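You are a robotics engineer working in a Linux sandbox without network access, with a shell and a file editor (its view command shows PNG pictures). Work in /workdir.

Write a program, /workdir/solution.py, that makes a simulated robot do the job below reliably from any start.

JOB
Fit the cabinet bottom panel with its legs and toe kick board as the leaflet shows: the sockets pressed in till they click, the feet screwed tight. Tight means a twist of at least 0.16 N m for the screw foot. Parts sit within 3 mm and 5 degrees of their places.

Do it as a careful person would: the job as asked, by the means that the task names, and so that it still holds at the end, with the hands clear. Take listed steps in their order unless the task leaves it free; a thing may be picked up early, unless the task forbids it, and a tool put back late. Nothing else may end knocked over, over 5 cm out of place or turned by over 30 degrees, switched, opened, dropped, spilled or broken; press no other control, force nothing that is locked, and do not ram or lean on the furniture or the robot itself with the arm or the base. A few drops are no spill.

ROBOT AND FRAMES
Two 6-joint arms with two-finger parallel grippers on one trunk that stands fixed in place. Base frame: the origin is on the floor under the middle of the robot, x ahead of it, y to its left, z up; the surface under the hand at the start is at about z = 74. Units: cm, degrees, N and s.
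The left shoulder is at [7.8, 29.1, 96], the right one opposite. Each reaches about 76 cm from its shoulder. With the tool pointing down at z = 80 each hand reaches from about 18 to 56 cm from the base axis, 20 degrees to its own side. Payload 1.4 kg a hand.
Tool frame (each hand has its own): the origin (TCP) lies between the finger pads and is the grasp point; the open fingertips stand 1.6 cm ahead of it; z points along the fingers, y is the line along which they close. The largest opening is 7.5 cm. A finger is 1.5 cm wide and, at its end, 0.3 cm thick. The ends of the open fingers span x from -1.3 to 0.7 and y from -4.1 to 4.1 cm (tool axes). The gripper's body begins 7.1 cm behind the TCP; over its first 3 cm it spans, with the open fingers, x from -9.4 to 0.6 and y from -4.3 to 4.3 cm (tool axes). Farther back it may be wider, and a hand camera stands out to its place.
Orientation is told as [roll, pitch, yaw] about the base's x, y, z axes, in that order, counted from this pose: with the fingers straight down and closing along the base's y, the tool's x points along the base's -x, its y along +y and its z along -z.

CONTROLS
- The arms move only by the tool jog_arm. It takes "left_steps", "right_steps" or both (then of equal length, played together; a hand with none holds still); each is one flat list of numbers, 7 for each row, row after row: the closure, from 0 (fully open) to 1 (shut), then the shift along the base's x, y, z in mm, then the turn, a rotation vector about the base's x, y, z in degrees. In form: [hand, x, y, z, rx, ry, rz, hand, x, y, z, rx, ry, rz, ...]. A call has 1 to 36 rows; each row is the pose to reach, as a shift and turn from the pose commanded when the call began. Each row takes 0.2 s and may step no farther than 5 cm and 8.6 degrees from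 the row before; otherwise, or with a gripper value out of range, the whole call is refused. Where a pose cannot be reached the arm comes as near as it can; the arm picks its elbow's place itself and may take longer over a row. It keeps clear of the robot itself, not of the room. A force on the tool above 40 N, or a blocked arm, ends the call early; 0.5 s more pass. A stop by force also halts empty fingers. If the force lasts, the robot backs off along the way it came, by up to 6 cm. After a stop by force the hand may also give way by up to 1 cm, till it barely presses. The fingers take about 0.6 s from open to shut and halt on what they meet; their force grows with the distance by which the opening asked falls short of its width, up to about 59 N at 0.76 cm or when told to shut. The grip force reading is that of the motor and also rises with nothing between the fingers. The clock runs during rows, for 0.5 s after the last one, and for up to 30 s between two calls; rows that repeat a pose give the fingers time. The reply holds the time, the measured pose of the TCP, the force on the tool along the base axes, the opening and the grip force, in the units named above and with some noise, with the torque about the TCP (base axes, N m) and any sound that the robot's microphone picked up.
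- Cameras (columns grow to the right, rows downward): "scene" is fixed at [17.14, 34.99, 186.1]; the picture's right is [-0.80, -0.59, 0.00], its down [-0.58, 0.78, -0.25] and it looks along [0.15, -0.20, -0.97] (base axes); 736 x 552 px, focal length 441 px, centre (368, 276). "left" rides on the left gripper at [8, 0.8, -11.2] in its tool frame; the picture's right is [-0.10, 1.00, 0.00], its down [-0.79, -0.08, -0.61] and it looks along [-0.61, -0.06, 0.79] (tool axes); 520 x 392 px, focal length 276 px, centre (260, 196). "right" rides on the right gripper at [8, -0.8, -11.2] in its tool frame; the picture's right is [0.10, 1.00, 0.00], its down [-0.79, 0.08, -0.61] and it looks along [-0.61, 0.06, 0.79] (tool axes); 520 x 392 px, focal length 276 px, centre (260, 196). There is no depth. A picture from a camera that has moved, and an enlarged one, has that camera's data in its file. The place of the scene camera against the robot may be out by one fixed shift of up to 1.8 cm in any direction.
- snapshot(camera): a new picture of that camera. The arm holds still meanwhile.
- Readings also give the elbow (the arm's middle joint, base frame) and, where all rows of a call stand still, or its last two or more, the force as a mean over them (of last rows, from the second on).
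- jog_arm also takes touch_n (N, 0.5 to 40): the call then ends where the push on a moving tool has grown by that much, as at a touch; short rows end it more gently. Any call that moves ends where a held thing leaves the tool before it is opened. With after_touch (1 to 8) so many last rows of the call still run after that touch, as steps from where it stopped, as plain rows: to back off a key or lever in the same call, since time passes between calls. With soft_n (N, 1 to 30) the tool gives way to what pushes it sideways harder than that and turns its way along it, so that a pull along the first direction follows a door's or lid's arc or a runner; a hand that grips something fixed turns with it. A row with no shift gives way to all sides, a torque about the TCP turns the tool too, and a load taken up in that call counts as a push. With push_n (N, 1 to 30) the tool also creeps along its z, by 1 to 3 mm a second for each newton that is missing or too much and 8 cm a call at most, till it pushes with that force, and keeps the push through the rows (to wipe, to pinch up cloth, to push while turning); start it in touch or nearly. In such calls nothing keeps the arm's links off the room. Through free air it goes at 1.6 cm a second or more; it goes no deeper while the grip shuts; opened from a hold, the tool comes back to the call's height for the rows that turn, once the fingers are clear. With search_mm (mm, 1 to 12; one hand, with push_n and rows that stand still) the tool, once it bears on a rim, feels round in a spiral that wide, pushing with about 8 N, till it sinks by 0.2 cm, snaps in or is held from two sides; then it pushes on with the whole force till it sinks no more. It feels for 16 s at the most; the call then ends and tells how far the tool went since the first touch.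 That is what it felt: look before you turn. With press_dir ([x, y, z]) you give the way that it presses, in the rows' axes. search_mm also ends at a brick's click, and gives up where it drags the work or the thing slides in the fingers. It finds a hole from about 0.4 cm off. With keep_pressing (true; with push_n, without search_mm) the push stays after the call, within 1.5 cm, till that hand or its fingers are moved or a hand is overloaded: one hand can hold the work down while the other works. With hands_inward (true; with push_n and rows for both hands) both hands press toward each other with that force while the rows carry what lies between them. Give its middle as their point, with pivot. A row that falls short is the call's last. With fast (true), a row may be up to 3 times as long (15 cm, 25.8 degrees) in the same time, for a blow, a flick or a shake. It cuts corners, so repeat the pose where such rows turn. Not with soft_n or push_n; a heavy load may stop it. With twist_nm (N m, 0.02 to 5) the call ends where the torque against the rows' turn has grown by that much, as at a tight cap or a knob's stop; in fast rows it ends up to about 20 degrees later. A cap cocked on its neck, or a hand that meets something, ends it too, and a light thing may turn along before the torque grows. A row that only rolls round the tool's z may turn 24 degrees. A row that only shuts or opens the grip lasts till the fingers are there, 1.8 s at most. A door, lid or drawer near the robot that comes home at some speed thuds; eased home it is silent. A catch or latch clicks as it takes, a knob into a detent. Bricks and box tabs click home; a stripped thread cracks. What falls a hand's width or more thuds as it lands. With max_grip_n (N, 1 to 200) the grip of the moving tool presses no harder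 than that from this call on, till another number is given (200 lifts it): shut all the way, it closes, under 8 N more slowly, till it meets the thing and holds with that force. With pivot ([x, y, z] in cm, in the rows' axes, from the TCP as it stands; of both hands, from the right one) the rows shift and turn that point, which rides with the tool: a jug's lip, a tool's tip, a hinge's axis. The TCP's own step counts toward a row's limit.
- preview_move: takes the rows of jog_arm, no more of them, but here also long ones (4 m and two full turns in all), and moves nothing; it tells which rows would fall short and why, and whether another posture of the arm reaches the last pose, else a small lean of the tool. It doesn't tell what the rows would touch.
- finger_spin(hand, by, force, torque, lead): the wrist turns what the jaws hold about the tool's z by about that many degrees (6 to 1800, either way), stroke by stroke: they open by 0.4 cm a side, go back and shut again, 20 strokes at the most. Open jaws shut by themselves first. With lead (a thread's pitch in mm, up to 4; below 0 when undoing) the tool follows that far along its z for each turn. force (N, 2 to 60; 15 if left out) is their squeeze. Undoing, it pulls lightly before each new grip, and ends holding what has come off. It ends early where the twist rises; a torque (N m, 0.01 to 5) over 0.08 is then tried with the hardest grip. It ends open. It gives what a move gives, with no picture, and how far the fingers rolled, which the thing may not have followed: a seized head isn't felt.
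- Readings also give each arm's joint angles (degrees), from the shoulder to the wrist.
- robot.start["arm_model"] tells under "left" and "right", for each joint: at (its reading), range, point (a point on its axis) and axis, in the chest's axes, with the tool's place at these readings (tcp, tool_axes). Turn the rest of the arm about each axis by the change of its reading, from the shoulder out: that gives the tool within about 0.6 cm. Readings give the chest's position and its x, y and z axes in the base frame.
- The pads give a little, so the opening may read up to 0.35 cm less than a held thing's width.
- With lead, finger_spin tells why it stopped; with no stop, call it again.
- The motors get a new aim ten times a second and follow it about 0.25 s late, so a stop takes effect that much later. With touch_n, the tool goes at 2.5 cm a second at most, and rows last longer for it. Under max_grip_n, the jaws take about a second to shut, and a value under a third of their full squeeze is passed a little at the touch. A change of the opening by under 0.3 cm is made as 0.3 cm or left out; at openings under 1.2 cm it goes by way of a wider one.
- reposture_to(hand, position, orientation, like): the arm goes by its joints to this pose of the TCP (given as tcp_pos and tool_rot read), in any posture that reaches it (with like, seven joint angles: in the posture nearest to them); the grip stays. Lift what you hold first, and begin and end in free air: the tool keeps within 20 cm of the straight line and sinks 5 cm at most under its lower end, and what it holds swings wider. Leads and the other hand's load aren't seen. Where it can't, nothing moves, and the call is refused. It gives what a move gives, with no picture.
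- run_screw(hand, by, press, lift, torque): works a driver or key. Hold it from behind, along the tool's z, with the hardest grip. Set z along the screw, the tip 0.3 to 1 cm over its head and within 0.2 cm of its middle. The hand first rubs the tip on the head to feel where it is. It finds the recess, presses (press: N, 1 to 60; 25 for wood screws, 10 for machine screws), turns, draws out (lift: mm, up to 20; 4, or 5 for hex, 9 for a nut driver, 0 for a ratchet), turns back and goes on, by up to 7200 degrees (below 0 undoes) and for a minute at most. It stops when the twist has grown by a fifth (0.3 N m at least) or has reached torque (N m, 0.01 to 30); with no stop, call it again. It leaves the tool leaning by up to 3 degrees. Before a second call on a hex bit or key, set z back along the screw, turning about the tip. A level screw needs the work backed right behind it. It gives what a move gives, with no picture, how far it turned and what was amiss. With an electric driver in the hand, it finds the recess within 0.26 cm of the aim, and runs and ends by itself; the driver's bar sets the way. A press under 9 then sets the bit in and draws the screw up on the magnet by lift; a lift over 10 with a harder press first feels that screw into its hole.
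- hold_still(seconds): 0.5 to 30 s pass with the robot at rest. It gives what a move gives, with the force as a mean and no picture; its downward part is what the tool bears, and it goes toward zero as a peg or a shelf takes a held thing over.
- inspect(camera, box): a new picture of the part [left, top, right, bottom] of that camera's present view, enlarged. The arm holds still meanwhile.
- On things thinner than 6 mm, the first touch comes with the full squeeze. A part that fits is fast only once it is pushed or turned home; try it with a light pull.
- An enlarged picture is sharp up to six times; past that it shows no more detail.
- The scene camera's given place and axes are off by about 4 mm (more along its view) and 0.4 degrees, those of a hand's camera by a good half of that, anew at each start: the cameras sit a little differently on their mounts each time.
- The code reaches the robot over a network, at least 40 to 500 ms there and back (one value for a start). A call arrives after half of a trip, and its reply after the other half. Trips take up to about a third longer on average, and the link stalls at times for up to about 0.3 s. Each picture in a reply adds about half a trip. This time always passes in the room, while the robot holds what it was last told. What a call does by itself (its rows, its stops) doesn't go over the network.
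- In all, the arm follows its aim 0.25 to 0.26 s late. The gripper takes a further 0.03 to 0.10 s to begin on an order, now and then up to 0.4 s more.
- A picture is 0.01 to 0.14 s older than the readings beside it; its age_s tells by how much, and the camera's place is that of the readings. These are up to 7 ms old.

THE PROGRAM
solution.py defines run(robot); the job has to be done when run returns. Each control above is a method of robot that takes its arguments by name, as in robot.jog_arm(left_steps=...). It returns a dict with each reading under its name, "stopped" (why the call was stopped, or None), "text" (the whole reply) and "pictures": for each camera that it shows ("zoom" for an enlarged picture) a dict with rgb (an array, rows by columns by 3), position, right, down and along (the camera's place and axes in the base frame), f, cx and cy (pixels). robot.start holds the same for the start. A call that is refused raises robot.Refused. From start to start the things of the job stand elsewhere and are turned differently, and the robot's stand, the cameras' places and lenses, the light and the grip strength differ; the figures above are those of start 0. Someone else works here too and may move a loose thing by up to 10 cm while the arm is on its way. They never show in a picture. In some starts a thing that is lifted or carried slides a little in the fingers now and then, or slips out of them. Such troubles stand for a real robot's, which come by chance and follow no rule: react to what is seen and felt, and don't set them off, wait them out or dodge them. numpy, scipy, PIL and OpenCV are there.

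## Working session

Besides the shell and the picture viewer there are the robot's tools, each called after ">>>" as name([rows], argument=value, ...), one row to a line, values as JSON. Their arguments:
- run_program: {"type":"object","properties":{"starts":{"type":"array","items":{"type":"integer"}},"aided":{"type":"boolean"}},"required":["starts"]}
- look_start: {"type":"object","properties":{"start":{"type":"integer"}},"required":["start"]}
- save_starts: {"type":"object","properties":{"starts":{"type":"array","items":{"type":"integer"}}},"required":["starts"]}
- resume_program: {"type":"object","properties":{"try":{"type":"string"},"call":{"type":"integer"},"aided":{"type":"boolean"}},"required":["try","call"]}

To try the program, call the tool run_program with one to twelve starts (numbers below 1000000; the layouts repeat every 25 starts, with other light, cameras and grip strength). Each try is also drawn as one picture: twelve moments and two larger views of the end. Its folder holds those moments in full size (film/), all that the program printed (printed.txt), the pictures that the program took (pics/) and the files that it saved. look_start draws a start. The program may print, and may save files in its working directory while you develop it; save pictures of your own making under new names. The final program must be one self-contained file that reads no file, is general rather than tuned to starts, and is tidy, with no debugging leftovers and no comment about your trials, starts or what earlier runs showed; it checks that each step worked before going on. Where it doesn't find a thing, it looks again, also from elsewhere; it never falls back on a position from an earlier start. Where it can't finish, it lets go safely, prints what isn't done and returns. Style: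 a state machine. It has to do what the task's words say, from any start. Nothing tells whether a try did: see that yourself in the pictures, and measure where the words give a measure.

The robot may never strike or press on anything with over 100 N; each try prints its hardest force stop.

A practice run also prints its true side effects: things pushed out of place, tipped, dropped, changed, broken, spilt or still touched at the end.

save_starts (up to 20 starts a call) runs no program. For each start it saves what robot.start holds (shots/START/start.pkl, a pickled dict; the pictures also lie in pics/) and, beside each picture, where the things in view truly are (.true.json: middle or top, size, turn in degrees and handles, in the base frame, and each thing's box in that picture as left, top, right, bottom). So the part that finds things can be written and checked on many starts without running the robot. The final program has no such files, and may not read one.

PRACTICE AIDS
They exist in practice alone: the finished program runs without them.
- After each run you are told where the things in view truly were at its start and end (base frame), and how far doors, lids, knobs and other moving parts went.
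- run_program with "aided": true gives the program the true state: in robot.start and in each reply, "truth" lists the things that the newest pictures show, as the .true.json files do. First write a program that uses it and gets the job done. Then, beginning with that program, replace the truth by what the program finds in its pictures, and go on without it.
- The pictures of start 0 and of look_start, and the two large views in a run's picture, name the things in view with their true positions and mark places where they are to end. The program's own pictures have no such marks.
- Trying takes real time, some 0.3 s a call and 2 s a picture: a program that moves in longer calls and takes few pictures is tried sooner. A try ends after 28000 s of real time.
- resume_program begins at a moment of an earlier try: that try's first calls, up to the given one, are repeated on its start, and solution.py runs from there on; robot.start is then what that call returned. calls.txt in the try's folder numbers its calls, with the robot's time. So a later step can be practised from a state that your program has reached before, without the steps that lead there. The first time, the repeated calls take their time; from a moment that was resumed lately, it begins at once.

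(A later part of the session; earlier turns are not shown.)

```bash
cd /workdir && cat src/50_plan.py src/60_survey.py
```

```text
# ---------------------------------------------------------------- planning

Move = namedtuple('Move', 'arm hold grip target final cost')
Obstacles = namedtuple('Obstacles', 'supports others')
BACK_OFF = 6.0
LIFT = 2.8
REGRIP_COST = 4.0


def hand_points(width):
    """Centres and radii of balls that cover the hand, in the tool frame."""
    balls = []
    for z, back, thick in [(1.5, -0.6, 0.3), (0.6, -1.3, 0.45), (-0.5, -2.1, 0.65), (-1.5, -2.9, 0.9),
                           (-2.6, -4.0, 1.3), (-3.6, -5.4, 1.8), (-4.6, -7.4, 2.2), (-5.6, -9.4, 2.5)]:
        for x, side, out in itertools.product(np.linspace(0.6, back, int((0.6 - back) / 1.4) + 2), (1, -1), (0, thick)):
            balls.append([x, side * (width / 2 + out), z, 0.4 * (z < -3)])
    balls += [[x, y, -7.6, 1.5] for x in np.linspace(-8.4, -0.4, 5) for y in np.linspace(-3.4, 3.4, 4)]
    balls += [[-4.4, 0, z, 3.6] for z in (-11, -14, -17)] + [[-8.5, 0, -9.8, 2], [8.4, 0, -12.1, 2.6]]
    balls += [[x, 0, -12.1, 1.2] for x in (0, 1.7, 3.4, 5.1)]
    balls = np.array(balls)
    return balls[:, :3], balls[:, 3]


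def arm_points(side, joints):
    """Centres and radii of balls that cover the wrist and forearm."""
    swing, lift = np.radians(-side * joints[..., :1]), np.radians(joints[..., 1:2])
    fore = lift + np.radians(joints[..., 2:3])
    pitch = fore + np.radians(joints[..., 3:4])
    ahead = np.concatenate([np.cos(swing), np.sin(swing), 0 * swing], -1)

    def way(angle):
        return np.sin(angle) * ahead + np.cos(angle) * UP

    elbow = shoulder(side) + 2 * ahead + 26.4 * way(lift)
    bend = elbow + 24.5 * way(fore) + 6 * way(fore - np.pi / 2)
    motor = bend + 7.4 * way(pitch) + 6 * way(pitch - np.pi / 2)
    return np.stack([motor, bend, 0.75 * bend + 0.25 * elbow, (bend + elbow) / 2], -2), np.full(4, 4.8)


def clearance(points, radii, things, table=False):
    """The least gap, up to 3 cm, between each set of balls and the things."""
    flat, sizes = points.reshape(-1, 3), np.broadcast_to(radii, points.shape[:-1]).ravel()
    gaps = np.minimum(flat[:, 2] - TABLE_Z - sizes, 3.0) if table else np.full(len(flat), 3.0)
    low, high = (flat - sizes[:, None]).min(0) - 3, (flat + sizes[:, None]).max(0) + 3
    for shape, frame in things:
        corners = apply(frame, shape.corners)
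        if (corners.min(0) < high).all() and (corners.max(0) > low).all():
            local = apply(inv(frame), flat)
            near = np.flatnonzero((abs(local - shape.middle) - shape.size / 2).max(1) - sizes < 3)
            for solid in shape.solids:
                gap = (local[near] @ solid.normals.T - solid.offsets).max(1) - sizes[near]
                gaps[near] = np.minimum(gaps[near], gap)
    return gaps.reshape(points.shape[:-1]).min(-1)


def robot_points(side, tools, width):
    """The balls of hand and arm for each tool pose."""
    hand, hand_radii = hand_points(width)
    arm, arm_radii = arm_points(side, joints_for(side, tools))
    return np.concatenate([apply(tools, hand), arm], -2), np.r_[hand_radii, arm_radii]


def backed_off(tools, share=1.0):
    return pose(share * UP) @ tools @ pose([0, 0, -share * BACK_OFF])


def grip_at(hold, headings, tilts):
    """Tool poses in the part's frame."""
    axes = tool_axes(headings, tilts)
    pad = np.array([hold.pad[0], 0, hold.pad[1]])
    drop = -(axes[:, 2] @ (np.array([[0.6, 0, 1.6], [-0.6, 0, 1.5]]) - pad).T).min(1)
    return pose(np.maximum(hold.height, hold.floor + drop)[:, None] * UP + [hold.along, 0, 0] - axes @ pad, axes)


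def grips_of(part, arms, thorough):
    """The ways to take a part: the holds, and the tool poses in its frame.  thorough: also those for tight spots."""
    kind = part.kind
    level = np.degrees(np.arctan2(part.frame[2, 1], part.frame[2, 0])) if 10 < lean_of(part.frame) < 170 else 0
    choices = [(hold, 1) for hold in kind.holds]
    if thorough:
        choices += [(hold._replace(cost=hold.cost + 2.2 - play, play=play), 0.5)
                    for hold in kind.holds + kind.spare_holds for play in (1.5, 0.8)]
    holds, grips = [], []
    for hold, step in choices:
        headings = hold.headings or level + np.arange(0, 360, 15 * step)
        tools = grip_at(hold, *(grid.ravel() for grid in np.meshgrid(headings, np.arange(-180, 180, 7.5 * step))))
        useful = np.isfinite([posture_costs(arm, part.frame @ tools, LIFT) for arm in arms]).any(0)
        tools = tools[useful | ((step == 1) & (tools[:, 2, 2] < 0.8))]
        points, radii = hand_points(hold.width + 0.3)
        if len(tools):
            tools = tools[clearance(apply(tools, points), radii, [(kind.shape, np.eye(4))]) > 0.05]
        holds, grips = holds + [hold] * len(tools), [*grips, *tools]
    return holds, np.array(grips)


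def posture_costs(arm, tools, rise):
    """How awkward it is to work at each tool pose; infinite where the arm can't."""
    costs = np.full(len(tools), np.inf)
    lowest = apply(tools, [[0, 2, 1.5], [0, -2, 1.5], [-9.4, 0, -4.7], [10, 0, -11]])[..., 2].min(-1)
    able = (tools[:, 2, 2] < -0.25) & (abs(tools[:, 2, 1]) < 0.65) & (lowest > TABLE_Z)
    able[able] = joint_margin(arm.joints_near(tools[able])) > 4
    tools = tools[able]
    margin = np.min([joint_margin(arm.joints_near(at)) for at in (tools, shifted(tools, rise * UP), backed_off(tools))], 0)
    tilt = np.degrees(np.arccos(-tools[:, 2, 2].clip(-1, 1)))
    outward = np.degrees(np.arcsin(-tools[:, 2, 0].clip(-1, 1)))
    costs[able] = np.where(margin > 4, (tilt / 50) ** 2 + 3 * ramp(tilt, 52, 75) + 3 * ramp(margin, 22, 4) ** 2
                           + 4 * tools[:, 2, 1] ** 2 + 0.5 * ramp(outward, 15, -15), np.inf)
    return costs


def crowding_costs(arm, tools, holds, rise, obstacles):
    """What it costs to come so near to other things at each tool pose; infinite where the hand would hit them."""
    costs = np.zeros(len(tools))
    for hold in set(holds):
        mine = np.array([other == hold for other in holds])
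        opened = np.stack([backed_off(tools[mine], share) for share in (0, 0.15, 0.4, 0.7, 1)], 1)
        shut = np.stack([shifted(tools[mine], share * rise * UP) for share in (0.5, 1)], 1)
        (wide, radii), (narrow, _) = robot_points(arm.side, opened, hold.width + hold.play), robot_points(arm.side, shut, hold.width)
        points = np.concatenate([wide, narrow], 1)
        under = clearance(points, radii, obstacles.supports, table=True).min(1)
        beside = clearance(points, radii, obstacles.others).min(1)
        costs[mine] = np.where((under > 0.05) & (beside > 0.15), 3 * ramp(beside, 1.6, 0.15) ** 2 + 2 * ramp(under, 0.35, 0.05), np.inf)
    return costs


def cheapest_carries(costs, seats, regrip, direct):
    """The best run of up to four carries (grip, from, to) from place 0 to one of the places 1 to seats, and its cost."""
    reached, runs, best = np.r_[0, np.full(costs.shape[1] - 1, np.inf)], {0: []}, (None, np.inf)
    for count in range(4 if len(costs) else 0):
        taking = reached + costs
        putting = taking.min(1)[:, None] + costs
        grips, reached = putting.argmin(0), putting.min(0)
        sources = taking.argmin(1)[grips]
        runs = {place: runs[sources[place]] + [(grips[place], sources[place], place)] for place in np.flatnonzero(np.isfinite(reached))}
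        seat = 1 + reached[1:seats + 1].argmin()
        if reached[seat] < best[1] and (direct or count):
            best = runs[seat], reached[seat]
        reached[:seats + 1] = np.inf
        reached += regrip
    return best


def choose_move(arms, part, seats, stops, obstacles, direct=True, slides=None, held=None):
    """The next carry of a part: to one of its seats, or to a stop from which another grip gets it further.

    direct: whether it may go to a seat at once.  slides: for a thorough search, the poses to which it can be
    dragged.  held: the Move whose grip already holds it.
    """
    holds, grips = grips_of(part, arms, slides is not None)
    if held:
        holds, grips = holds + [held.hold], np.r_[grips, [held.grip]]
    stops = [*stops, *(slides or [])]
    places = np.array([part.frame, *seats, *stops])
    rises, weights = np.array([(LIFT, 1)] + [(part.kind.rise, 1.5)] * len(seats) + [(LIFT, 0.6)] * len(stops)).T
    extra = np.array([hold.cost / 2 for hold in holds])
    costs = np.array([[weight * posture_costs(arm, place @ grips, rise) + extra for arm in arms]
                      for place, rise, weight in zip(places, rises, weights)])
    costs[1:len(places) - len(slides or []), :, [hold.pad == PAST_TIPS for hold in holds]] = np.inf
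    for tool in part.shunned:
        costs[0] += 3 * (norm((part.frame @ grips)[:, :3, :3] - tool[:3, :3]).sum(1) < 0.9)
    if held:
        costs[0] = np.inf
        costs[0, arms.index(held.arm), -1] = 0
    costs = costs.reshape(len(places), -1).T
    checked = np.isinf(costs)
    checked[:, 0] |= bool(held)
    for attempt in range(120):
        rows = np.flatnonzero(np.isfinite(costs).sum(1) > 1)
        carries, total = cheapest_carries(costs[rows], len(seats), REGRIP_COST * (1 + part.set_downs / 2), direct)
        if not carries:
            break
        if all(checked[rows[row], ends].all() for row, *ends in carries):
            row, _, place = carries[0]
            owner, grip = divmod(rows[row], len(grips))
            return Move(arms[owner], holds[grip], grips[grip], places[place], place <= len(seats), total)
        for _, *ends in carries:
            rows = np.argsort(np.where(checked[:, ends].all(1), np.inf, costs[:, ends].sum(1)))[:24 + 6 * attempt]
            for place, (owner, arm) in itertools.product(ends, enumerate(arms)):
                mine = rows[~checked[rows, place] & (rows // len(grips) == owner)]
                grip = mine % len(grips)
                costs[mine, place] += crowding_costs(arm, places[place] @ grips[grip], [holds[k] for k in grip], rises[place], obstacles)
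                checked[mine, place] = True
                rows = rows[np.isfinite(costs[rows, place])]
    return None


def choose_stroke(arms, seat, obstacles):
    """The arm, and the tool poses round a foot (clockwise, 7.5 degrees apart) that turn it farthest in one stroke."""
    headings, best = np.arange(360, -360, -7.5), (-np.inf, None, None)
    for arm, tilt in itertools.product(arms, (0, 8, 16, 24, 32, 45)):
        grips = grip_at(FEET.holds[0], headings, np.full(len(headings), tilt))
        costs = posture_costs(arm, seat @ grips, 1.5)
        able = np.flatnonzero(costs < 3.2)
        costs[able] += crowding_costs(arm, seat @ grips[able], FEET.holds[:1] * len(able), 1.5, obstacles) / 3
        for run in np.split(np.arange(len(costs)), np.flatnonzero(~(costs < 4))):
            merit = len(run) * (1 - abs(tilt - 16) / 100)
            if len(run) > 5 and merit > best[0]:
                best = merit, arm, grips[run[1:]]
    return best[1:]


def route(arm, tool, obstacles, load=None):
    """Joint readings that take the tool to a pose over whatever is in the way; load: points that ride with it."""
    start, end = arm.joints, arm.joints_at(tool)
    share = np.linspace(0, 1, 25)[:, None]
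    width, best = max(arm.width, FULL_OPENING * (1 - arm.closure)), None
    for lift, fold, wait in [(0, 0, 0), (5, 0, 0), (9, 0, 0.1), (14, 0, 0.15), (16, 12, 0.15), (22, 5, 0.2), (30, 25, 0.2), (35, 10, 0.25)]:
        onward = ramp(share, wait, 1 - wait)
        bump = np.sin(np.pi / 2 * ramp(np.minimum(share, 1 - share), 0, 0.3))
        path = np.clip(start + onward * (end - start) + bump * [0, -lift, fold, lift - fold, 0, 0], JOINT_LOW - 2, JOINT_HIGH)
        tools = np.array([true_tool(arm.side, joints, arm.errors) for joints in path])
        points, radii = robot_points(arm.side, tools, width)
        if load is not None:
            points, radii = np.concatenate([points, apply(tools, load)], 1), np.r_[radii, np.zeros(len(load))]
        gaps = clearance(points, radii, obstacles.supports + obstacles.others, table=True)
        travelled = np.minimum(norm(points - points[0]).max(1), norm(points - points[-1]).max(1))
        wanted = np.minimum(2.5, np.minimum(gaps[0], gaps[-1]) - 0.1 + 0.25 * travelled)
        short = np.maximum(wanted - gaps, 0).max()
        if os.environ.get('RT') and short > .3:
            k = np.argmax(wanted - gaps); names={id(v):n for n,v in globals().items() if isinstance(v,Shape)}
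            g = [(clearance(points[k], radii, [t]), names.get(id(t[0]))) for t in obstacles.supports + obstacles.others]
            print('      ', lift, fold, k, '%.1f want %.1f ends %.1f %.1f' % (gaps[k], wanted[k], gaps[0], gaps[-1]), min(g)[1], np.argmin(clearance(points[k][:, None], radii[:, None], obstacles.supports + obstacles.others)), len(radii))
        if best is None or short < best[0] - 0.1:
            best = short, path
        if short < 0.1:
            break
    if best[0] > 0.3: debug('   route short %.1f' % best[0], arm.name, start, end, load is not None)
    return list(best[1][1:-1]) + [end]


def travel(arm, tool, obstacles, load=None):
    """Takes the tool to a pose in free air: briskly when empty, gently with a load."""
    arm.follow(route(arm, tool, obstacles, load), *((7.0, 14.0) if load is None else (4.0, 7.5)))
    if arm.lagging or not arm.aim_known:
        debug('resync', arm.name, arm.aim_known, arm.aim - arm.joints)
        arm.reposture(arm.aim)
        if arm.lagging:
            raise Setback(f'the {arm.name} arm is held back')


# ---------------------------------------------------------------- finding things

ON_TABLE = [1, 1, 0.15, 0.5, 0.5, 8]


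def upright(frame, height):
    return pose([*frame[:2, 3], height], rot_about('z', yaw_of(frame)))


def best_match(view, shape, frames, reach, hidden):
    """The best fitting of several poses, slid to where it fits, and its score."""
    matches = [match(view, shape, frame, reach, hidden) for frame in frames]
    best = int(np.argmax([score for score, _ in matches]))
    return slid(view, shape, frames[best], matches[best][1]), matches[best][0]


def turned(shape, frame, angles):
    """The pose turned about the upright through the shape's middle."""
    middle = pose(apply(frame, shape.middle))
    return [middle @ turn('z', angle) @ inv(middle) @ frame for angle in angles]


def white_in(view, panel):
    """The colour of the panel's face."""
    points = np.array(list(itertools.product(np.arange(-7, 7), np.arange(-10, 10), [0])))
    points = apply(panel, points)
    pixels = view.project(points[view.shows(points, 2)])
    pixels = pixels[sample(view.hidden, pixels) == 0]
    return np.array([np.percentile(sample(view.rgb[..., c], pixels), 60) for c in range(3)])


class SceneCamera:
    """The fixed camera; the panel tells its height and what is white."""

    def __init__(self, robot):
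        self.robot, self.correction, self.white, self.wide = robot, np.eye(4), None, None

    def look(self):
        self.wide = View(self.robot.snapshot(camera='scene')['pictures']['scene'], self.white, self.correction)
        return self.wide

    def zoom(self, point, span):
        """An enlarged picture about span (cm) high round a point."""
        box = self.wide.box(point, span)
        return View(self.robot.inspect(camera='scene', box=box)['pictures']['zoom'], self.white, self.correction)

    def find_panel(self):
        """The panel's pose, or None."""
        view = self.look()
        grid = np.stack(np.meshgrid(np.arange(10, 85, 0.5), np.arange(-60, 60, 0.5), [PANEL_Z], indexing='ij'), -1)[:, :, 0]
        blue = sample(view.rgb[..., 2], view.project(grid))
        contrast = cv2.blur(blue, (60, 44)) - cv2.blur(blue, (72, 56))
        panel = pose(grid[np.unravel_index(contrast.argmax(), contrast.shape)])
        self.white = white_in(view, panel)
        view = self.zoom(panel[:3, 3], 48)
        panel, _ = best_match(view, PANEL, turned(PANEL, panel, range(-20, 21, 4)), 3, view.hidden)
        found = max((fit(view, PANEL, frame, [2, 2, 1.5, 0.4, 0.4, 5], reach=1.0) for frame in turned(PANEL, panel, (0, 180))),
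                    key=lambda result: result.support)
        if found.support < 0.5:
            return None
        middle = found.frame[:3, 3]
        self.correction = shifted(self.correction, (middle - view.eye) * (PANEL_Z - middle[2]) / (middle - view.eye)[2])
        return upright(pose(view.lift(view.project(middle), PANEL_Z), found.frame[:3, :3]), PANEL_Z)


def camera_in_tool(side):
    along, right = np.array([-0.61, -0.06 * side, 0.79]), np.array([-0.1 * side, 1, 0])
    return pose([8, 0.8 * side, -11.2], Rotation.from_matrix(np.array([right, np.cross(along, right), along]).T).as_matrix())


def viewpoints(arm, point, distances, obstacles, lowest):
    """Free tool poses from which the hand's camera looks at a point, just past the fingertips."""
    heading, tilt, roll, distance = np.array(list(itertools.product(range(-180, 180, 15), range(-15, 70, 10), (-20, 0, 20), distances))).T
    axes = tool_axes(heading, tilt) @ rot_about('x', roll)
    camera = camera_in_tool(arm.side)
    tools = pose(point - (axes @ (camera[:3, 3] + distance[:, None] * (camera[:3, :3] @ unit(np.array([0, -0.25, 1]))))[..., None])[..., 0], axes)
    tools = tools[(tools[:, 2, 3] > lowest) & (joint_margin(arm.joints_near(tools)) > 15)]
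    if len(tools):
        tools = tools[clearance(*robot_points(arm.side, tools, FULL_OPENING), obstacles.supports + obstacles.others, table=True) > 2.9]
    return tools


def calibration_poses(arm, panel, obstacles, count=6):
    """Views of the panel that tell the most about the arm's errors, in an order that keeps the way short."""
    tools = viewpoints(arm, panel[:3, 3], (26, 33, 41, 50), obstacles, TABLE_Z + 15)
    tools = tools[::len(tools) // 250 + 1]
    if len(tools) < count:
        return tools
    joints, slopes = arm.joints_near(tools), []
    for tool, angles in zip(tools, joints):
        turning = jacobian(arm.side, angles, panel[:3, 3]).T * np.c_[[np.radians(100) / 0.06] * 3 + [1 / 0.12] * 3]
        shifting = np.r_[np.eye(3) / 0.06, np.zeros((3, 3))]
        blur = max(norm(apply(tool, camera_in_tool(arm.side)[:3, 3]) - panel[:3, 3]) / 33, 1) ** 2
        slopes.append(np.c_[turning, turning * weight_torques(arm.side, angles), shifting] * ERROR_SPREAD[:15] / blur)
    known, chosen = np.eye(15), []
    for _ in range(count):
        chosen.append(max(set(range(len(tools))) - set(chosen), key=lambda k: np.linalg.slogdet(known + slopes[k].T @ slopes[k])[1]))
        known = known + slopes[chosen[-1]].T @ slopes[chosen[-1]]
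    order = min(itertools.permutations(chosen), key=lambda order: abs(np.diff([arm.joints, *joints[list(order)]], axis=0)).max(1).sum())
    return tools[list(order)]


def calibrate(arm, panel, obstacles, things):
    """Fits the arm's errors and its camera's mount to several views of the panel and of its own fingertips."""
    sightings, mounts = [], []

    def misses(errors):
        parts = [(errors - ERROR_MEAN) / ERROR_SPREAD]
        for joints, seen, weight in sightings:
            frame = true_tool(arm.side, joints, errors) @ nudged(np.eye(4), errors[18:]) @ arm.mount @ seen
            parts.append(weight @ step_between(panel, frame))
        return np.concatenate(parts)

    for tool in calibration_poses(arm, panel, obstacles):
        travel(arm, tool, obstacles)
        view, tool = arm.look(), arm.tool
        if not sightings:
            arm.white = view.white = white_in(view, panel)
        hidden = view.mask(things, 5)
        guess, _ = best_match(view, PANEL, turned(PANEL, panel, range(-6, 7, 3)), 4 if len(sightings) < 3 else 2, hidden)
        found = fit(view, PANEL, guess, [2, 2, 1.5, 3, 3, 4], hidden, reach=1.6)
        roots = cv2.dilate(view.paint(np.zeros_like(hidden), gripper_body(arm.width), tool), np.ones((13, 13), np.uint8))
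        tips = fit(view, fingertips(arm.width), tool, [0.3, 0.3, 0.3, 0.2, 0.2, 0.2], roots, 0.5, tool[:3, :3])
        debug('cal', arm.name, arm.joints, step_between(panel, found.frame), '%.2f %.2f' % (found.support, tips.support), step_between(np.eye(4), inv(tips.frame) @ tool))
        if found.support > 0.5:
            spread = np.linalg.inv(found.information + 1e-3 * np.eye(6)) + np.diag([0.04] * 3 + [0.1] * 3) ** 2
            correction = tool @ nudged(np.eye(4), arm.errors[18:]) @ arm.mount
            sightings.append((arm.joints, inv(correction) @ found.frame, np.linalg.cholesky(np.linalg.inv(spread)).T))
        if tips.support > 0.75:
            mounts.append(step_between(np.eye(4), inv(tips.frame) @ tool @ nudged(np.eye(4), arm.errors[18:]) @ arm.mount))
            arm.mount = nudged(np.eye(4), np.median(mounts, 0))
        arm.errors = least_squares(misses, arm.errors, x_scale=ERROR_SPREAD, loss='soft_l1', f_scale=2, max_nfev=8).x
    debug('errors', arm.errors, np.median(mounts, 0), misses(arm.errors)[24:].reshape(-1, 6))
    return len(sightings) >= 4
```

```bash
cd /workdir && cat src/65_world.py tmp/plan1.py dev/dbg.py dev/guard.py dev/lib.py dev/data.py dev/mk.sh
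```

```text
# ---------------------------------------------------------------- what lies on the table

CELL = 0.4


class Part:
    """A thing that has been found."""

    def __init__(self, kind, frame, sunk=False):
        self.kind, self.frame, self.sunk = kind, frame, sunk
        self.tenon_known, self.handy, self.set_downs, self.failures, self.shunned = False, False, 0, 0, []

    @property
    def shape(self):
        return self.kind.sunk if self.sunk else self.kind.shape

    @property
    def middle(self):
        return apply(self.frame, self.kind.shape.middle)

    @property
    def must_stand(self):
        """A leg's tenon can only be read while it stands."""
        return self.kind is LEGS and lean_of(self.frame) > 20

    @property
    def things(self):
        return [(shape, self.frame) for shape in ([BOARD, BRACKETS, PINS] if self.kind is BOARDS else [self.shape])]


def seen_share(view, shape, frame, hidden):
    points = apply(frame, shape.points[::3])
    points = points[view.shows(points, 1) & ((points - view.eye) @ view.frame[:3, 2] > 5)]
    return (sample(hidden, view.project(points)) == 0).sum() / len(shape.points[::3])


class World:
    """The panel, the loose parts round it and those fitted to it."""

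    def __init__(self, panel):
        self.panel, self.loose, self.fitted = panel, [], {}
        self.fixtures = [(STAND, np.eye(4)), (UNSEEN, panel)]
        self.grid = np.stack(np.meshgrid(np.arange(-32, 48, CELL), np.arange(-76, 76, CELL), [-1.8], indexing='ij'), -1)[:, :, 0]
        self.grid = self.grid + panel[:3, 3]
        self.table = np.ones(self.grid.shape[:2], np.uint8)

    def place_panel(self, frame):
        """The fitted parts go where the panel goes."""
        frame = upright(frame, PANEL_Z)
        for part in self.fitted.values():
            part.frame = frame @ inv(self.panel) @ part.frame
        self.panel = frame

    def parts(self, kind):
        return [part for part in self.loose if part.kind is kind]

    def missing(self, kind):
        return kind.count - sum(part.kind is kind for part in [*self.loose, *self.fitted.values()])

    def supports(self):
        return [(SLAB, self.panel)] + [thing for kind in HOLDERS for part in self.parts(kind) for thing in part.things]

    def things(self, but=None):
        return [thing for part in [*self.loose, *self.fitted.values()] if part is not but and part.kind.holds
                for thing in part.things]

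    def obstacles(self, but=None):
        return Obstacles(self.supports(), self.fixtures + self.things(but))

    def hiding(self, view, shape, frame, but=None):
        """The pixels in which other things hide this one or can be taken for it."""
        points = apply(frame, shape.points[::7])
        reach = norm(points - view.eye) - 0.6
        things = [(other, at) for other, at in self.things(but) + self.supports() if other is not shape or but is None]
        things = [(other, at) for other, at in things + [thing for thing in self.fixtures if thing[0] is LEAFLET]
                  if (other.colour == shape.colour and other is not SLAB)
                  or other.blocks(apply(inv(at), view.eye), apply(inv(at), points), reach).any()]
        return view.mask(things)

    def evidence(self, views, shape, frame, but=None):
        """How well the views show the shape at this pose, and how much of it they could show."""
        scores, weights = [0], [1e-3]
        for view in views:
            if seen_share(view, shape, frame, view.hidden) > 0.25:
                hidden = self.hiding(view, shape, frame, but)
                scores.append(match(view, shape, frame, 0.7, hidden)[0])
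                weights.append(ramp(seen_share(view, shape, frame, hidden), 0.25, 0.9) * ramp(view.pixels_per_cm(frame[:3, 3]), 0, 7))
        return np.average(scores, weights=weights), sum(weights)

    def plan(self, views, colour, height, things=()):
        """For each cell of the table, the colour that the views show at a height over it, and whether any does."""
        grid, total, count = self.grid + height * UP, 0, 0
        for view in views:
            pixels = view.project(grid)
            seen = view.shows(grid, 2) & (sample(view.mask(things), pixels) == 0) & ((grid - view.eye) @ view.frame[:3, 2] > 5)
            total, count = total + seen * sample(view.colour(colour), pixels), count + seen
        return (total / (count + 0.1)).astype(np.float32), (count > 0).astype(np.float32)

    def find_table(self, views):
        """The rectangle round the panel that is mostly wood."""
        wood, seen = self.plan(views, 'wood', 0)
        gain = np.where(norm(self.grid - self.panel[:3, 3]) < 18, 0.5, seen * (wood - 0.6))
        sums = np.cumsum(np.median(gain[35:130], 0))
        columns = slice(sums[:len(sums) // 2].argmin() + 4, sums.argmax() - 3)
        sums = np.cumsum(np.median(gain[:, columns], 1))
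        self.table[:] = 0
        self.table[sums[:len(sums) // 2].argmin() + 3:, columns] = 1

    def find_leaflet(self, view):
        """The leaflet leans behind the panel; it takes the place of the room that was kept clear so far."""
        guess = self.panel @ pose([25, 0, -0.9], rot_about('y', 31))
        guess, _ = best_match(view, LEAFLET, turned(LEAFLET, guess, range(-16, 17, 4)), 10, view.hidden)
        found = max((fit(view, LEAFLET, frame, [2, 2, 0.1, 0.2, 0.3, 4], reach=1.5) for back in (0, 1.5, 3)
                     for frame in turned(LEAFLET, shifted(guess, [back, 0, 0]), (-6, 0, 6))), key=lambda result: result.support)
        self.fixtures = [(STAND, np.eye(4)), (LEAFLET, found.frame)]
        return found

    def candidates(self, views, kind):
        """The places where a thing of this kind may lie, with its heading if it is a long one; the likeliest first."""
        large = kind.shape.size.max() > 10
        things = [thing for thing in self.things() + self.supports() if thing[0].colour == kind.shape.colour
                  or (thing[0] is BOARD and not large)] + self.fixtures[1:]
        colour, seen = self.plan(views, kind.shape.colour, min(kind.shape.size[2], 6) * (1 if large else 0.6), things)
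        headings, scores = range(0, 180, 4) if large else [0], []
        for heading in headings:
            outline = rectangle(*kind.shape.size[:2]) if large else circle(2.0)
            corners = (outline @ rot_about('z', heading)[:2, :2].T / CELL)[:, ::-1]
            half = int(abs(corners).max()) + 6
            inside = cv2.fillConvexPoly(np.zeros((2 * half + 1,) * 2, np.float32), np.int32((corners + half) * 16), 1, shift=4)
            around = cv2.dilate(inside, np.ones((11, 11), np.uint8)) - inside
            inner, outer = (cv2.filter2D(colour, -1, kernel) / (0.8 * cv2.filter2D(seen, -1, kernel) + 0.2 * kernel.sum())
                            for kernel in (inside, around))
            scores.append(inner - 0.6 * outer)
        score, heading = np.max(scores, 0) * self.table, np.argmax(scores, 0)
        peaks = np.argwhere((score == cv2.dilate(score, np.ones((9, 9), np.uint8))) & (score > 0.15))
        return [(self.grid[tuple(at)], headings[heading[tuple(at)]]) for at in sorted(peaks, key=lambda at: -score[tuple(at)])]

    def rests(self, kind, place, heading):
        """The ways in which a thing may rest at a place: each a list of poses, and whether it is sunk in a holder."""
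        if kind.shape.size.max() > 10:
            yield [kind.shape.resting(rot_about('z', heading + angle), place) for angle in range(-6, 7, 2)], False
            return
        under = [(shape, abs(apply(inv(frame), place))[:2] - shape.size[:2] / 2) for shape, frame in self.supports()]
        heights = {1.8 for _, gap in under if gap.max() < 1} | ({0} if all(gap.max() > -2 for _, gap in under) else set())
        for axis, lean in kind.leans:
            headings = np.arange(0, 360 if lean % 180 else kind.period or 1, 15)
            levels = [(height, False) for height in heights]
            if lean == 0 and kind.sunk and any(shape is not SLAB and gap.max() < 0 for shape, gap in under):
                levels.insert(0, (1.8 - kind.depth, True))
            for height, sunk in levels:
                yield [kind.shape.resting(axes, place + height * UP) for axes in rot_about('z', headings) @ rot_about(axis, lean)], sunk

    def identify(self, views, kind, place, heading=0, but=None):
        """The thing of this kind near a place, and how sure that is."""
        best = None, 0
        for frames, sunk in self.rests(kind, place, heading):
            shape = kind.sunk if sunk else kind.shape
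            shares = [seen_share(view, shape, frames[0], view.hidden) for view in views]
            masks = {view: self.hiding(view, shape, frames[0], but) for view, share in zip(views, shares) if share > 0.25}
            for view in sorted(masks, key=lambda view: -seen_share(view, shape, frames[0], masks[view]) ** 3 * view.pixels_per_cm(place))[:2]:
                guess, score = best_match(view, shape, frames, 2.5, masks[view])
                if score > 0.3:
                    found = fit(view, shape, guess, ON_TABLE, masks[view])
                    score, weight = self.evidence(views, shape, found.frame, but)
                    sure = (0.7 * score + 0.3 * found.support) * ramp(weight, -1, 0.6) - 0.04 * (lean_of(found.frame) > 10)
                    if sure > best[1] + 0.02:
                        best = Part(kind, found.frame, sunk), sure
            if best[1] > 0.85:
                break
        return best

    def facing(self, views, board):
        """The board's pose with its brackets on the side where they show."""
        frames = [board.frame @ turn('z', angle) for angle in (0, 180)]
        scores = [sum(np.prod(self.evidence(views, Shape('black', [solid]), frame, board)) for solid in BRACKETS.solids) for frame in frames]
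        debug('facing', scores)
        return frames[int(np.argmax(scores))]

    def update(self, views):
        """Forgets the loose things that the views show to be gone, and looks for all that are missing."""
        for part in list(self.loose):
            score, weight = self.evidence(views, part.shape, part.frame, part)
            if score < 0.3 and weight > 0.7:
                debug('gone', part.kind.name, part.middle, score, weight)
                self.loose.remove(part)
        for kinds in ([BOARDS], HOLDERS[:1], HOLDERS[1:], [CLIPS], [FEET], [SOCKETS, LEGS]):
            found = [self.identify(views, kind, *place) for kind in kinds if self.missing(kind)
                     for place in self.candidates(views, kind)[:2 * self.missing(kind) + 2 + 4 * (len(kinds) > 1 and bool(kind.holds))]]
            for part, sure in sorted(found, key=lambda result: -result[1]):
                if part: debug('   cand', part.kind.name, part.middle, '%.2f lean %.0f' % (sure, lean_of(part.frame)), part.sunk)
                if sure > 0.5 and self.missing(part.kind) and all(
                        norm(part.middle - other.middle) > 2.8 for other in [*self.loose, *self.fitted.values()] if other.kind.holds and part.kind.holds):
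                    self.loose.append(part)
                    if part.kind is BOARDS:
                        part.frame = self.facing(views, part)

    def seats(self, kind, station):
        """The poses in which a part sits right at a station."""
        x, y = STATIONS[station]
        place, headings = {'socket': ([x, y, -1], (90, -90)), 'leg': ([x, y, 1], range(0, 360, 90)),
                           'clip': ([x, y, 2.6], [180]), 'foot': ([x, y, 7], range(0, 360, 30)),
                           'board': ([x - EYE_X - PIN_Y, 0, 0], [-90])}[kind.name]
        return self.panel @ pose(place, rot_about('z', headings))

    def on_table(self, points):
        cells = np.clip((points - self.grid[0, 0])[..., :2] / CELL, 0, np.array(self.table.shape) - 1).astype(int)
        return self.table[cells[..., 0], cells[..., 1]].all(-1)

    def stops(self, part, lasting=False):
        """Poses in which a part can rest for a while, near the middle; lasting: not on or behind the panel."""
        shape, long, lean = part.kind.shape, part.kind is BOARDS, lean_of(part.frame)
        places = apply(self.panel, [[x, y, -1.8] for x in np.arange(-15.5, 8 if lasting else 21, 2.5) for y in np.arange(-45, 46, 2.5)])
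        frames = pose(places[:, None], rot_about('z', np.arange(0, 180, 15) if long else [0])).reshape(-1, 4, 4)
        radius = norm((shape.corners - shape.middle)[:, :2 if lean < 20 else 3]).max()
        sole = np.c_[np.linspace(-16, 16, 13), np.zeros((13, 2))] if long else np.c_[circle(radius, sides=8), np.zeros(8)]
        points = apply(frames, sole)
        level = (clearance(points + UP, 0, self.supports()) > 1.2) & self.on_table(points)
        for support, frame in self.supports():
            if long != (support is SLAB) and (long or not lasting):
                inside = (abs(apply(inv(frame) @ frames, sole / 2)[..., :2]) < (support.size[:2] / 2 - 0.5 if long else 6)).all((1, 2))
                frames[inside, 2, 3] += 1.8
                level |= inside
        frames = frames[level]
        body = np.concatenate([sole + height * UP for height in np.linspace(1, shape.size[2], 3)])
        room = clearance(apply(frames, body), 2, self.obstacles(part).others)
        frames = frames[room > 0]
        costs, chosen = norm(frames[:, :2, 3] - self.panel[:2, 3] * [0.9, 0.6]) / 8 - room[room > 0], []
        while len(chosen) < (36 if long else 8) and np.isfinite(costs).any():
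            chosen.append(frames[costs.argmin()])
            costs[norm(frames[:, :3, 3] - chosen[-1][:3, 3]) + 25 * norm(frames[:, :3, 0] - chosen[-1][:3, 0]) < (14 if long else 9)] = np.inf
        leans = [np.eye(3)] + [part.frame[:3, :3]] * bool(20 < lean < 150) + [rot_about('x', 90)] * bool(lean > 110)
        return [shape.resting(frame[:3, :3] @ rot_about('z', angle) @ axes, frame[:3, 3])
                for frame in chosen for axes in leans for angle in range(0, 360, 180 if long else 30)]

    def slides(self, part):
        """Poses close by, with room all round, to which a part on the table can be dragged."""
        frames = np.array([shifted(part.frame, [*shift, 0]) for reach in (1.5, 2.5, 4) for shift in circle(reach, sides=12)])
        points = apply(frames, part.kind.shape.points[::3])
        free = clearance(points, 0, self.supports() + self.obstacles(part).others) > 0.8
        return [] if part.sunk else list(frames[free & self.on_table(points)])

    def best_move(self, arms, parts, seats, held=None, direct=True):
        """The part that is best fitted next, and its next carry; None where there is no way."""
        for effort in range(3):
            moves = [(part, choose_move(arms, part, seats, self.stops(part) if effort else [], self.obstacles(part),
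                                        direct and not part.must_stand, self.slides(part) if effort > 1 else None, held))
                     for part in parts]
            best = min(((part, move) for part, move in moves if move), key=lambda pair: pair[1].cost, default=None)
            if best and best[1].cost < (REGRIP_COST + 3, 22, np.inf)[effort]:
                break
        return best

    def aside(self, arms, part, obstacles):
        """A carry that takes a part to a handier place, or None."""
        stops = [stop for stop in self.stops(part, lasting=True) if norm(stop[:2, 3] - part.frame[:2, 3]) > 8]
        move = stops and (choose_move(arms, part, stops, [], obstacles) or choose_move(arms, part, stops, [], obstacles, slides=[]))
        return move._replace(final=False) if move else None

    def endangered(self, arms, part):
        """Whether the legs, once they stand on the panel, will keep the hands from a part."""
        if part.kind is SOCKETS or apply(inv(self.panel), part.middle)[0] < 5:
            return False
        free = self.aside(arms, part, Obstacles(self.supports(), self.fixtures + [(ASSEMBLY, self.panel)]))
        return not free or free.cost > 5
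exec(open('dev/lib.py').read()); exec(open('dev/data.py').read())
import re,ast
txt=open('tmp/lst.txt').read().split('== start ')[1:]
class R: start={n+k:v for n,s in (('left',1),('right',-1)) for k,v in dict(_tcp_pos=[8,55*s,100],_tool_rot=[0,0,85*s],_grip_width=7.5,_wrist_torque=[0,0,0]).items()}
PY={}
def layout(i):
    T=[]
    for l in txt[i].split('\n')[1:]:
        m=re.match(r'\s+([a-z ]+) (\[.*?\]) (\[.*?\]) (\S+) (\S+)',l)
        if m: T.append(dict(name=m[1],centre=ast.literal_eval(m[2]),yaw=float(m[4]),tilt=float(m[5])))
    t=json.load(open(glob.glob('shots/%d/pics/*scene*true.json'%i)[0])) if 0 else None
    P=[t for t in T if t['name'].startswith('cab')]; H=[t for t in T if t['name']=='leg holder']
    if P: c=np.round(np.array(P[0]['centre'][:2])/5)*5
    elif H: c=np.round((np.array(H[0]['centre'][:2])+[0,26.2])/5)*5
    else:
        S=[t for t in T if t['name']=='screw foot' and t['centre'][2]==75.8]; B=[t for t in T if t['name']=='leg socket']
        c=np.array(PANELS[i])
    w=World(pose([*c,PANEL_Z])); w.fixtures[1]=(LEAFLET,w.panel@pose([24.5,0,-.9],rot_about('y',31)))
    w.table[:]=abs(w.grid-w.panel[:3,3]-[15,0,0])[...,:2].__lt__([34,62]).all(-1)
    for k,d in zip(HOLDERS,([0,-26.2],[5.8,26.6])):
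        t=[t for t in T if t['name']==k.name]
        w.loose.append(Part(k,pose([*t[0]['centre'][:2],74],rot_about('z',t[0]['yaw']+90)) if t else pose([*(c+d),74])))
    for t in T:
        k=NAMES.get(t['name'])
        if k and k.holds:
            Rr=rot_about('z',t['yaw']-(90 if k is CLIPS else 0))@rot_about('x',t['tilt']); mid=np.array([0,1.05,4.8]) if k is BOARDS else k.shape.middle
            p=Part(k,pose(np.array(t['centre'])-Rr@mid,Rr)); p.sunk=bool(k.sunk) and t['tilt']==0 and p.frame[2,3]>74.12; w.loose.append(p)
    return w
PANELS={}
def cached(f):
    D=pickle.load(open(f,'rb')); w=World(D['panel']); L,lf,w.table=pickle.load(open(f[:-4]+'_w.pkl','rb'))
    w.loose=[Part({k.name:k for k in NAMES.values()}[n],F,s) for n,F,s in L]; w.fixtures[1]=(LEAFLET,lf); return w
def world(i):
    f=[f for f in FILES if int(f.split('start')[1].split('/')[0])%25==i]
    g=sorted(f for f in glob.glob('runs/*/s*_W.pkl') if int(f.split('start')[1].split('/')[0])%25==i)
    if g:
        P,L,lf,tb=pickle.load(open(g[-1],'rb')); w=World(P); w.table=tb; w.fixtures[1]=(LEAFLET,lf); w.loose=[Part({k.name:k for k in NAMES.values()}[n],F,s) for n,F,s in L]; return w
    return cached(f[0]) if f else layout(i)
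def simulate(i):
    w=world(i); arms=[Arm(R,n) for n in ('left','right')]; out=[]; t0=time.time()
    def go(a,tool,obs,load=None):
        route(a,tool,obs,load); a.joints=a.aim=a.joints_at(tool)
    def do(p,m,tag=''):
        kind=p.kind; a=m.arm; a.width=m.hold.width+m.hold.play; a.open_to(a.width)
        for b in arms:
            if b is not a: go(b,b.parking,w.obstacles())
        go(a,backed_off(p.frame@m.grip),w.obstacles()); a.joints=a.joints_at(shifted(p.frame@m.grip,LIFT*UP)); a.width=m.hold.width; a.open_to(0)
        go(a,shifted(m.target@m.grip,((kind.rise if m.final else LIFT))*UP),w.obstacles(p),apply(inv(m.grip),kind.shape.points[::8]))
        out.append(tag+'%s%s%.0f/%.0f%s%s'%(kind.name[0],a.name[0].upper(),m.cost,lean_of(m.target@m.grip@turn('x',180)),'' if m.final else '>(%.0f,%.0f,%.0f,%.0f)'%(*(m.target[:2,3]-w.panel[:2,3]),yaw_of(m.target),lean_of(m.target)),'DRAG' if m.hold.pad==PAST_TIPS else 'T' if m.hold.play<1.8 else ''))
        p.frame,p.sunk=m.target,False; a.joints=a.joints_at(backed_off(p.frame@m.grip)); p.set_downs+=not m.final
    for kind,stations in ((SOCKETS,range(4)),(LEGS,range(4)),(CLIPS,(2,3)),(FEET,range(4)),(BOARDS,(2,))):
        for st in stations:
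            if kind is LEGS:
              for p in w.loose:
                if p.kind.holds and not p.handy:
                    p.handy=not w.endangered(arms,p)
                    m=not p.handy and w.aside(arms,p,w.obstacles(p))
                    if m: do(p,m,'STAGE')
            for it in range(7):
                if not w.parts(kind): out.append('%s:none'%kind.name); break
                r=w.best_move(arms,w.parts(kind),w.seats(kind,st))
                if not r: out.append('%s:FAIL%s'%(kind.name,[(p.middle-w.panel[:3,3],round(lean_of(p.frame))) for p in w.parts(kind)])); break
                p,m=r; do(p,m)
                if m.final:
                    w.loose.remove(p); w.fitted[kind.name,st]=p
                    if kind is FEET:
                        a,g=choose_stroke(arms,m.target,w.obstacles(p)); out[-1]+='{%s%.0f/%.0f}'%(a.name[0],7.5*(len(g)-1),lean_of(g[0]@turn('x',180))) if a else '{NO}'
                    break
    print(i,w.panel[:2,3],'%.0fs'%(time.time()-t0),' '.join(out),flush=True)
if __name__=='__main__':
  for i in map(int,sys.argv[1:]):
    try: simulate(i)
    except KeyError as e: print(i,'no panel',e)


# ---- development aids
import os, pickle, time
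np.set_printoptions(precision=2, suppress=True, linewidth=200)
_LOG = None
CLOCK = {'t': 0, 'n': 0}
def debug(*a):
    global _LOG
    if os.path.exists('src'):
        return print(*a)
    if _LOG is None:
        _LOG = open('out.txt', 'w')
    print('[%d %.0f]' % (CLOCK['n'], CLOCK['t']), *a, file=_LOG, flush=True)
class Spy:
    def __init__(s, robot):
        s._r = robot; s.start = robot.start; s.Refused = robot.Refused; s.last = robot.start
    def __getattr__(s, name):
        def call(**k):
            r = getattr(s._r, name)(**k); CLOCK['n'] += 1; CLOCK['t'] = r.get('time_s', CLOCK['t']); s.last = r
            extra = {a: b for a, b in r.items() if not a.startswith(('left', 'right', 'chest', 'text', 'time_s', 'pictures', 'truth', 'both')) and b is not None}
            extra = {a: b for a, b in extra.items() if 'joints allow' not in a}
            if extra and name not in ('snapshot', 'inspect'): debug('   reply', name, extra)
            return r
        return call
def keep(tag, view, items, hidden=None):
    "saves an overlay picture"
    if os.path.exists('src'): return
    im = (255 * (view.rgb / 255) ** .6).astype('uint8')[..., ::-1].copy()
    hidden = view.hidden if hidden is None else hidden
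    im[(hidden > 0) & (cv2.erode(hidden, np.ones((3, 3), 'uint8')) == 0)] = (255, 120, 0)
    k = 2 if im.shape[1] < 600 else 1.5
    im = cv2.resize(im, None, fx=k, fy=k, interpolation=cv2.INTER_CUBIC)
    for sh, T in items:
        P, _, ol = sh.seen_from(apply(inv(T), view.eye))
        for p, s in zip(view.project(apply(T, P)) * k - .5, ol):
            if abs(p).max() < 5000: cv2.circle(im, tuple(int(x) for x in p * 8), 7, (0, 0, 255) if s else (0, 255, 0), -1, cv2.LINE_AA, 3)
    cv2.imwrite('k%04d_%s.jpg' % (CLOCK['n'], tag), im, [1, 85])
def stash(tag, obj):
    if not os.path.exists('src'): pickle.dump(obj, open('s%04d_%s.pkl' % (CLOCK['n'], tag), 'wb'))
_run=run
def run(robot):
    import traceback
    try: _run(robot)
    except Exception: debug(traceback.format_exc()); print('EXC', traceback.format_exc()[-160:])
import os,glob,json,pickle,sys,time
os.chdir('/workdir'); sys.path.insert(0,'tmp')
for _f in sorted(glob.glob('src/*.py')): exec(compile(open(_f).read(),_f,'exec'))
np.set_printoptions(precision=2,suppress=True,linewidth=170)
from mont import mont
def load(f):
    d=json.load(open(f[:-4]+'.json')); d['rgb']=cv2.imread(f)[...,::-1].copy(); return d
def guess_white(rgb):
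    im=rgb.reshape(-1,3).astype(float)+1; a=np.log(im[:,0]/im[:,1]);b=np.log(im[:,2]/im[:,1])
    wood=(b<-.2)&(b>-.55)&(a>.02)&(a<.25)&(im.mean(1)>55)
    return np.percentile(im[wood],60,axis=0)/(np.exp([.18,0,-.33])*.70)
def overlay(view,items,k=2,box=None,gam=.6,hidden=None):
    im=(255*(view.rgb/255)**gam).astype('uint8')[...,::-1].copy()
    if hidden is not None: im[hidden>0,0]=160
    o=np.zeros(2)
    if box is not None:
        o=np.array(box[:2],int); im=cv2.warpAffine(im,np.float32([[1,0,-o[0]],[0,1,-o[1]]]),(int(box[2]-box[0]),int(box[3]-box[1])))
    im=cv2.resize(im,None,fx=k,fy=k,interpolation=cv2.INTER_CUBIC)
    for sh,T in items:
        P,_,ol=sh.seen_from(apply(inv(T),view.eye))
        for p,s in zip((view.project(apply(T,P))-o)*k-.5,ol):
            if abs(p).max()<5000: cv2.circle(im,tuple(int(x) for x in p*8),7,(0,0,255) if s else (0,255,0),-1,cv2.LINE_AA,3)
    return im
def crop(view,sh,T,size=380,pad=1.25,**k):
    uv=view.project(apply(T,sh.corners)); c=(uv.min(0)+uv.max(0))/2; r=int(np.ptp(uv,axis=0).max()*pad/2)+2
    c=c.astype(int); return cv2.resize(overlay(view,[(sh,T)],size/(2*r),[c[0]-r,c[1]-r,c[0]+r,c[1]+r],**k),(size,size))
exec(open('dev/dbg.py').read())
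def unpack(d):
    v=View.__new__(View); v.frame,v.focal,v.centre,v.white=d['frame'],d['focal'],d['centre'],d['white']; v.rgb=d['rgb'].astype('float32')
    v.hidden=np.unpackbits(d['hidden'])[:v.rgb.shape[0]*v.rgb.shape[1]].reshape(v.rgb.shape[:2]); v._colours={}; return v
FILES=sorted(glob.glob('runs/019*/s*_D.pkl')+glob.glob('runs/02[01]*/s*_D.pkl'))
NAMES={'leg socket':SOCKETS,'plinth leg':LEGS,'kick clip':CLIPS,'screw foot':FEET,'toe kick board':BOARDS,'leg holder':HOLDERS[0],'socket holder':HOLDERS[1]}
def data(f):
    D=pickle.load(open(f,'rb')); D['views']=[unpack(v) for v in D['sweep']]; D['scene']=unpack(D['scene']); return D
#!/bin/bash
cd /workdir; cat src/*.py dev/dbg.py "$@" > solution.py; python -m py_compile solution.py && echo built
```

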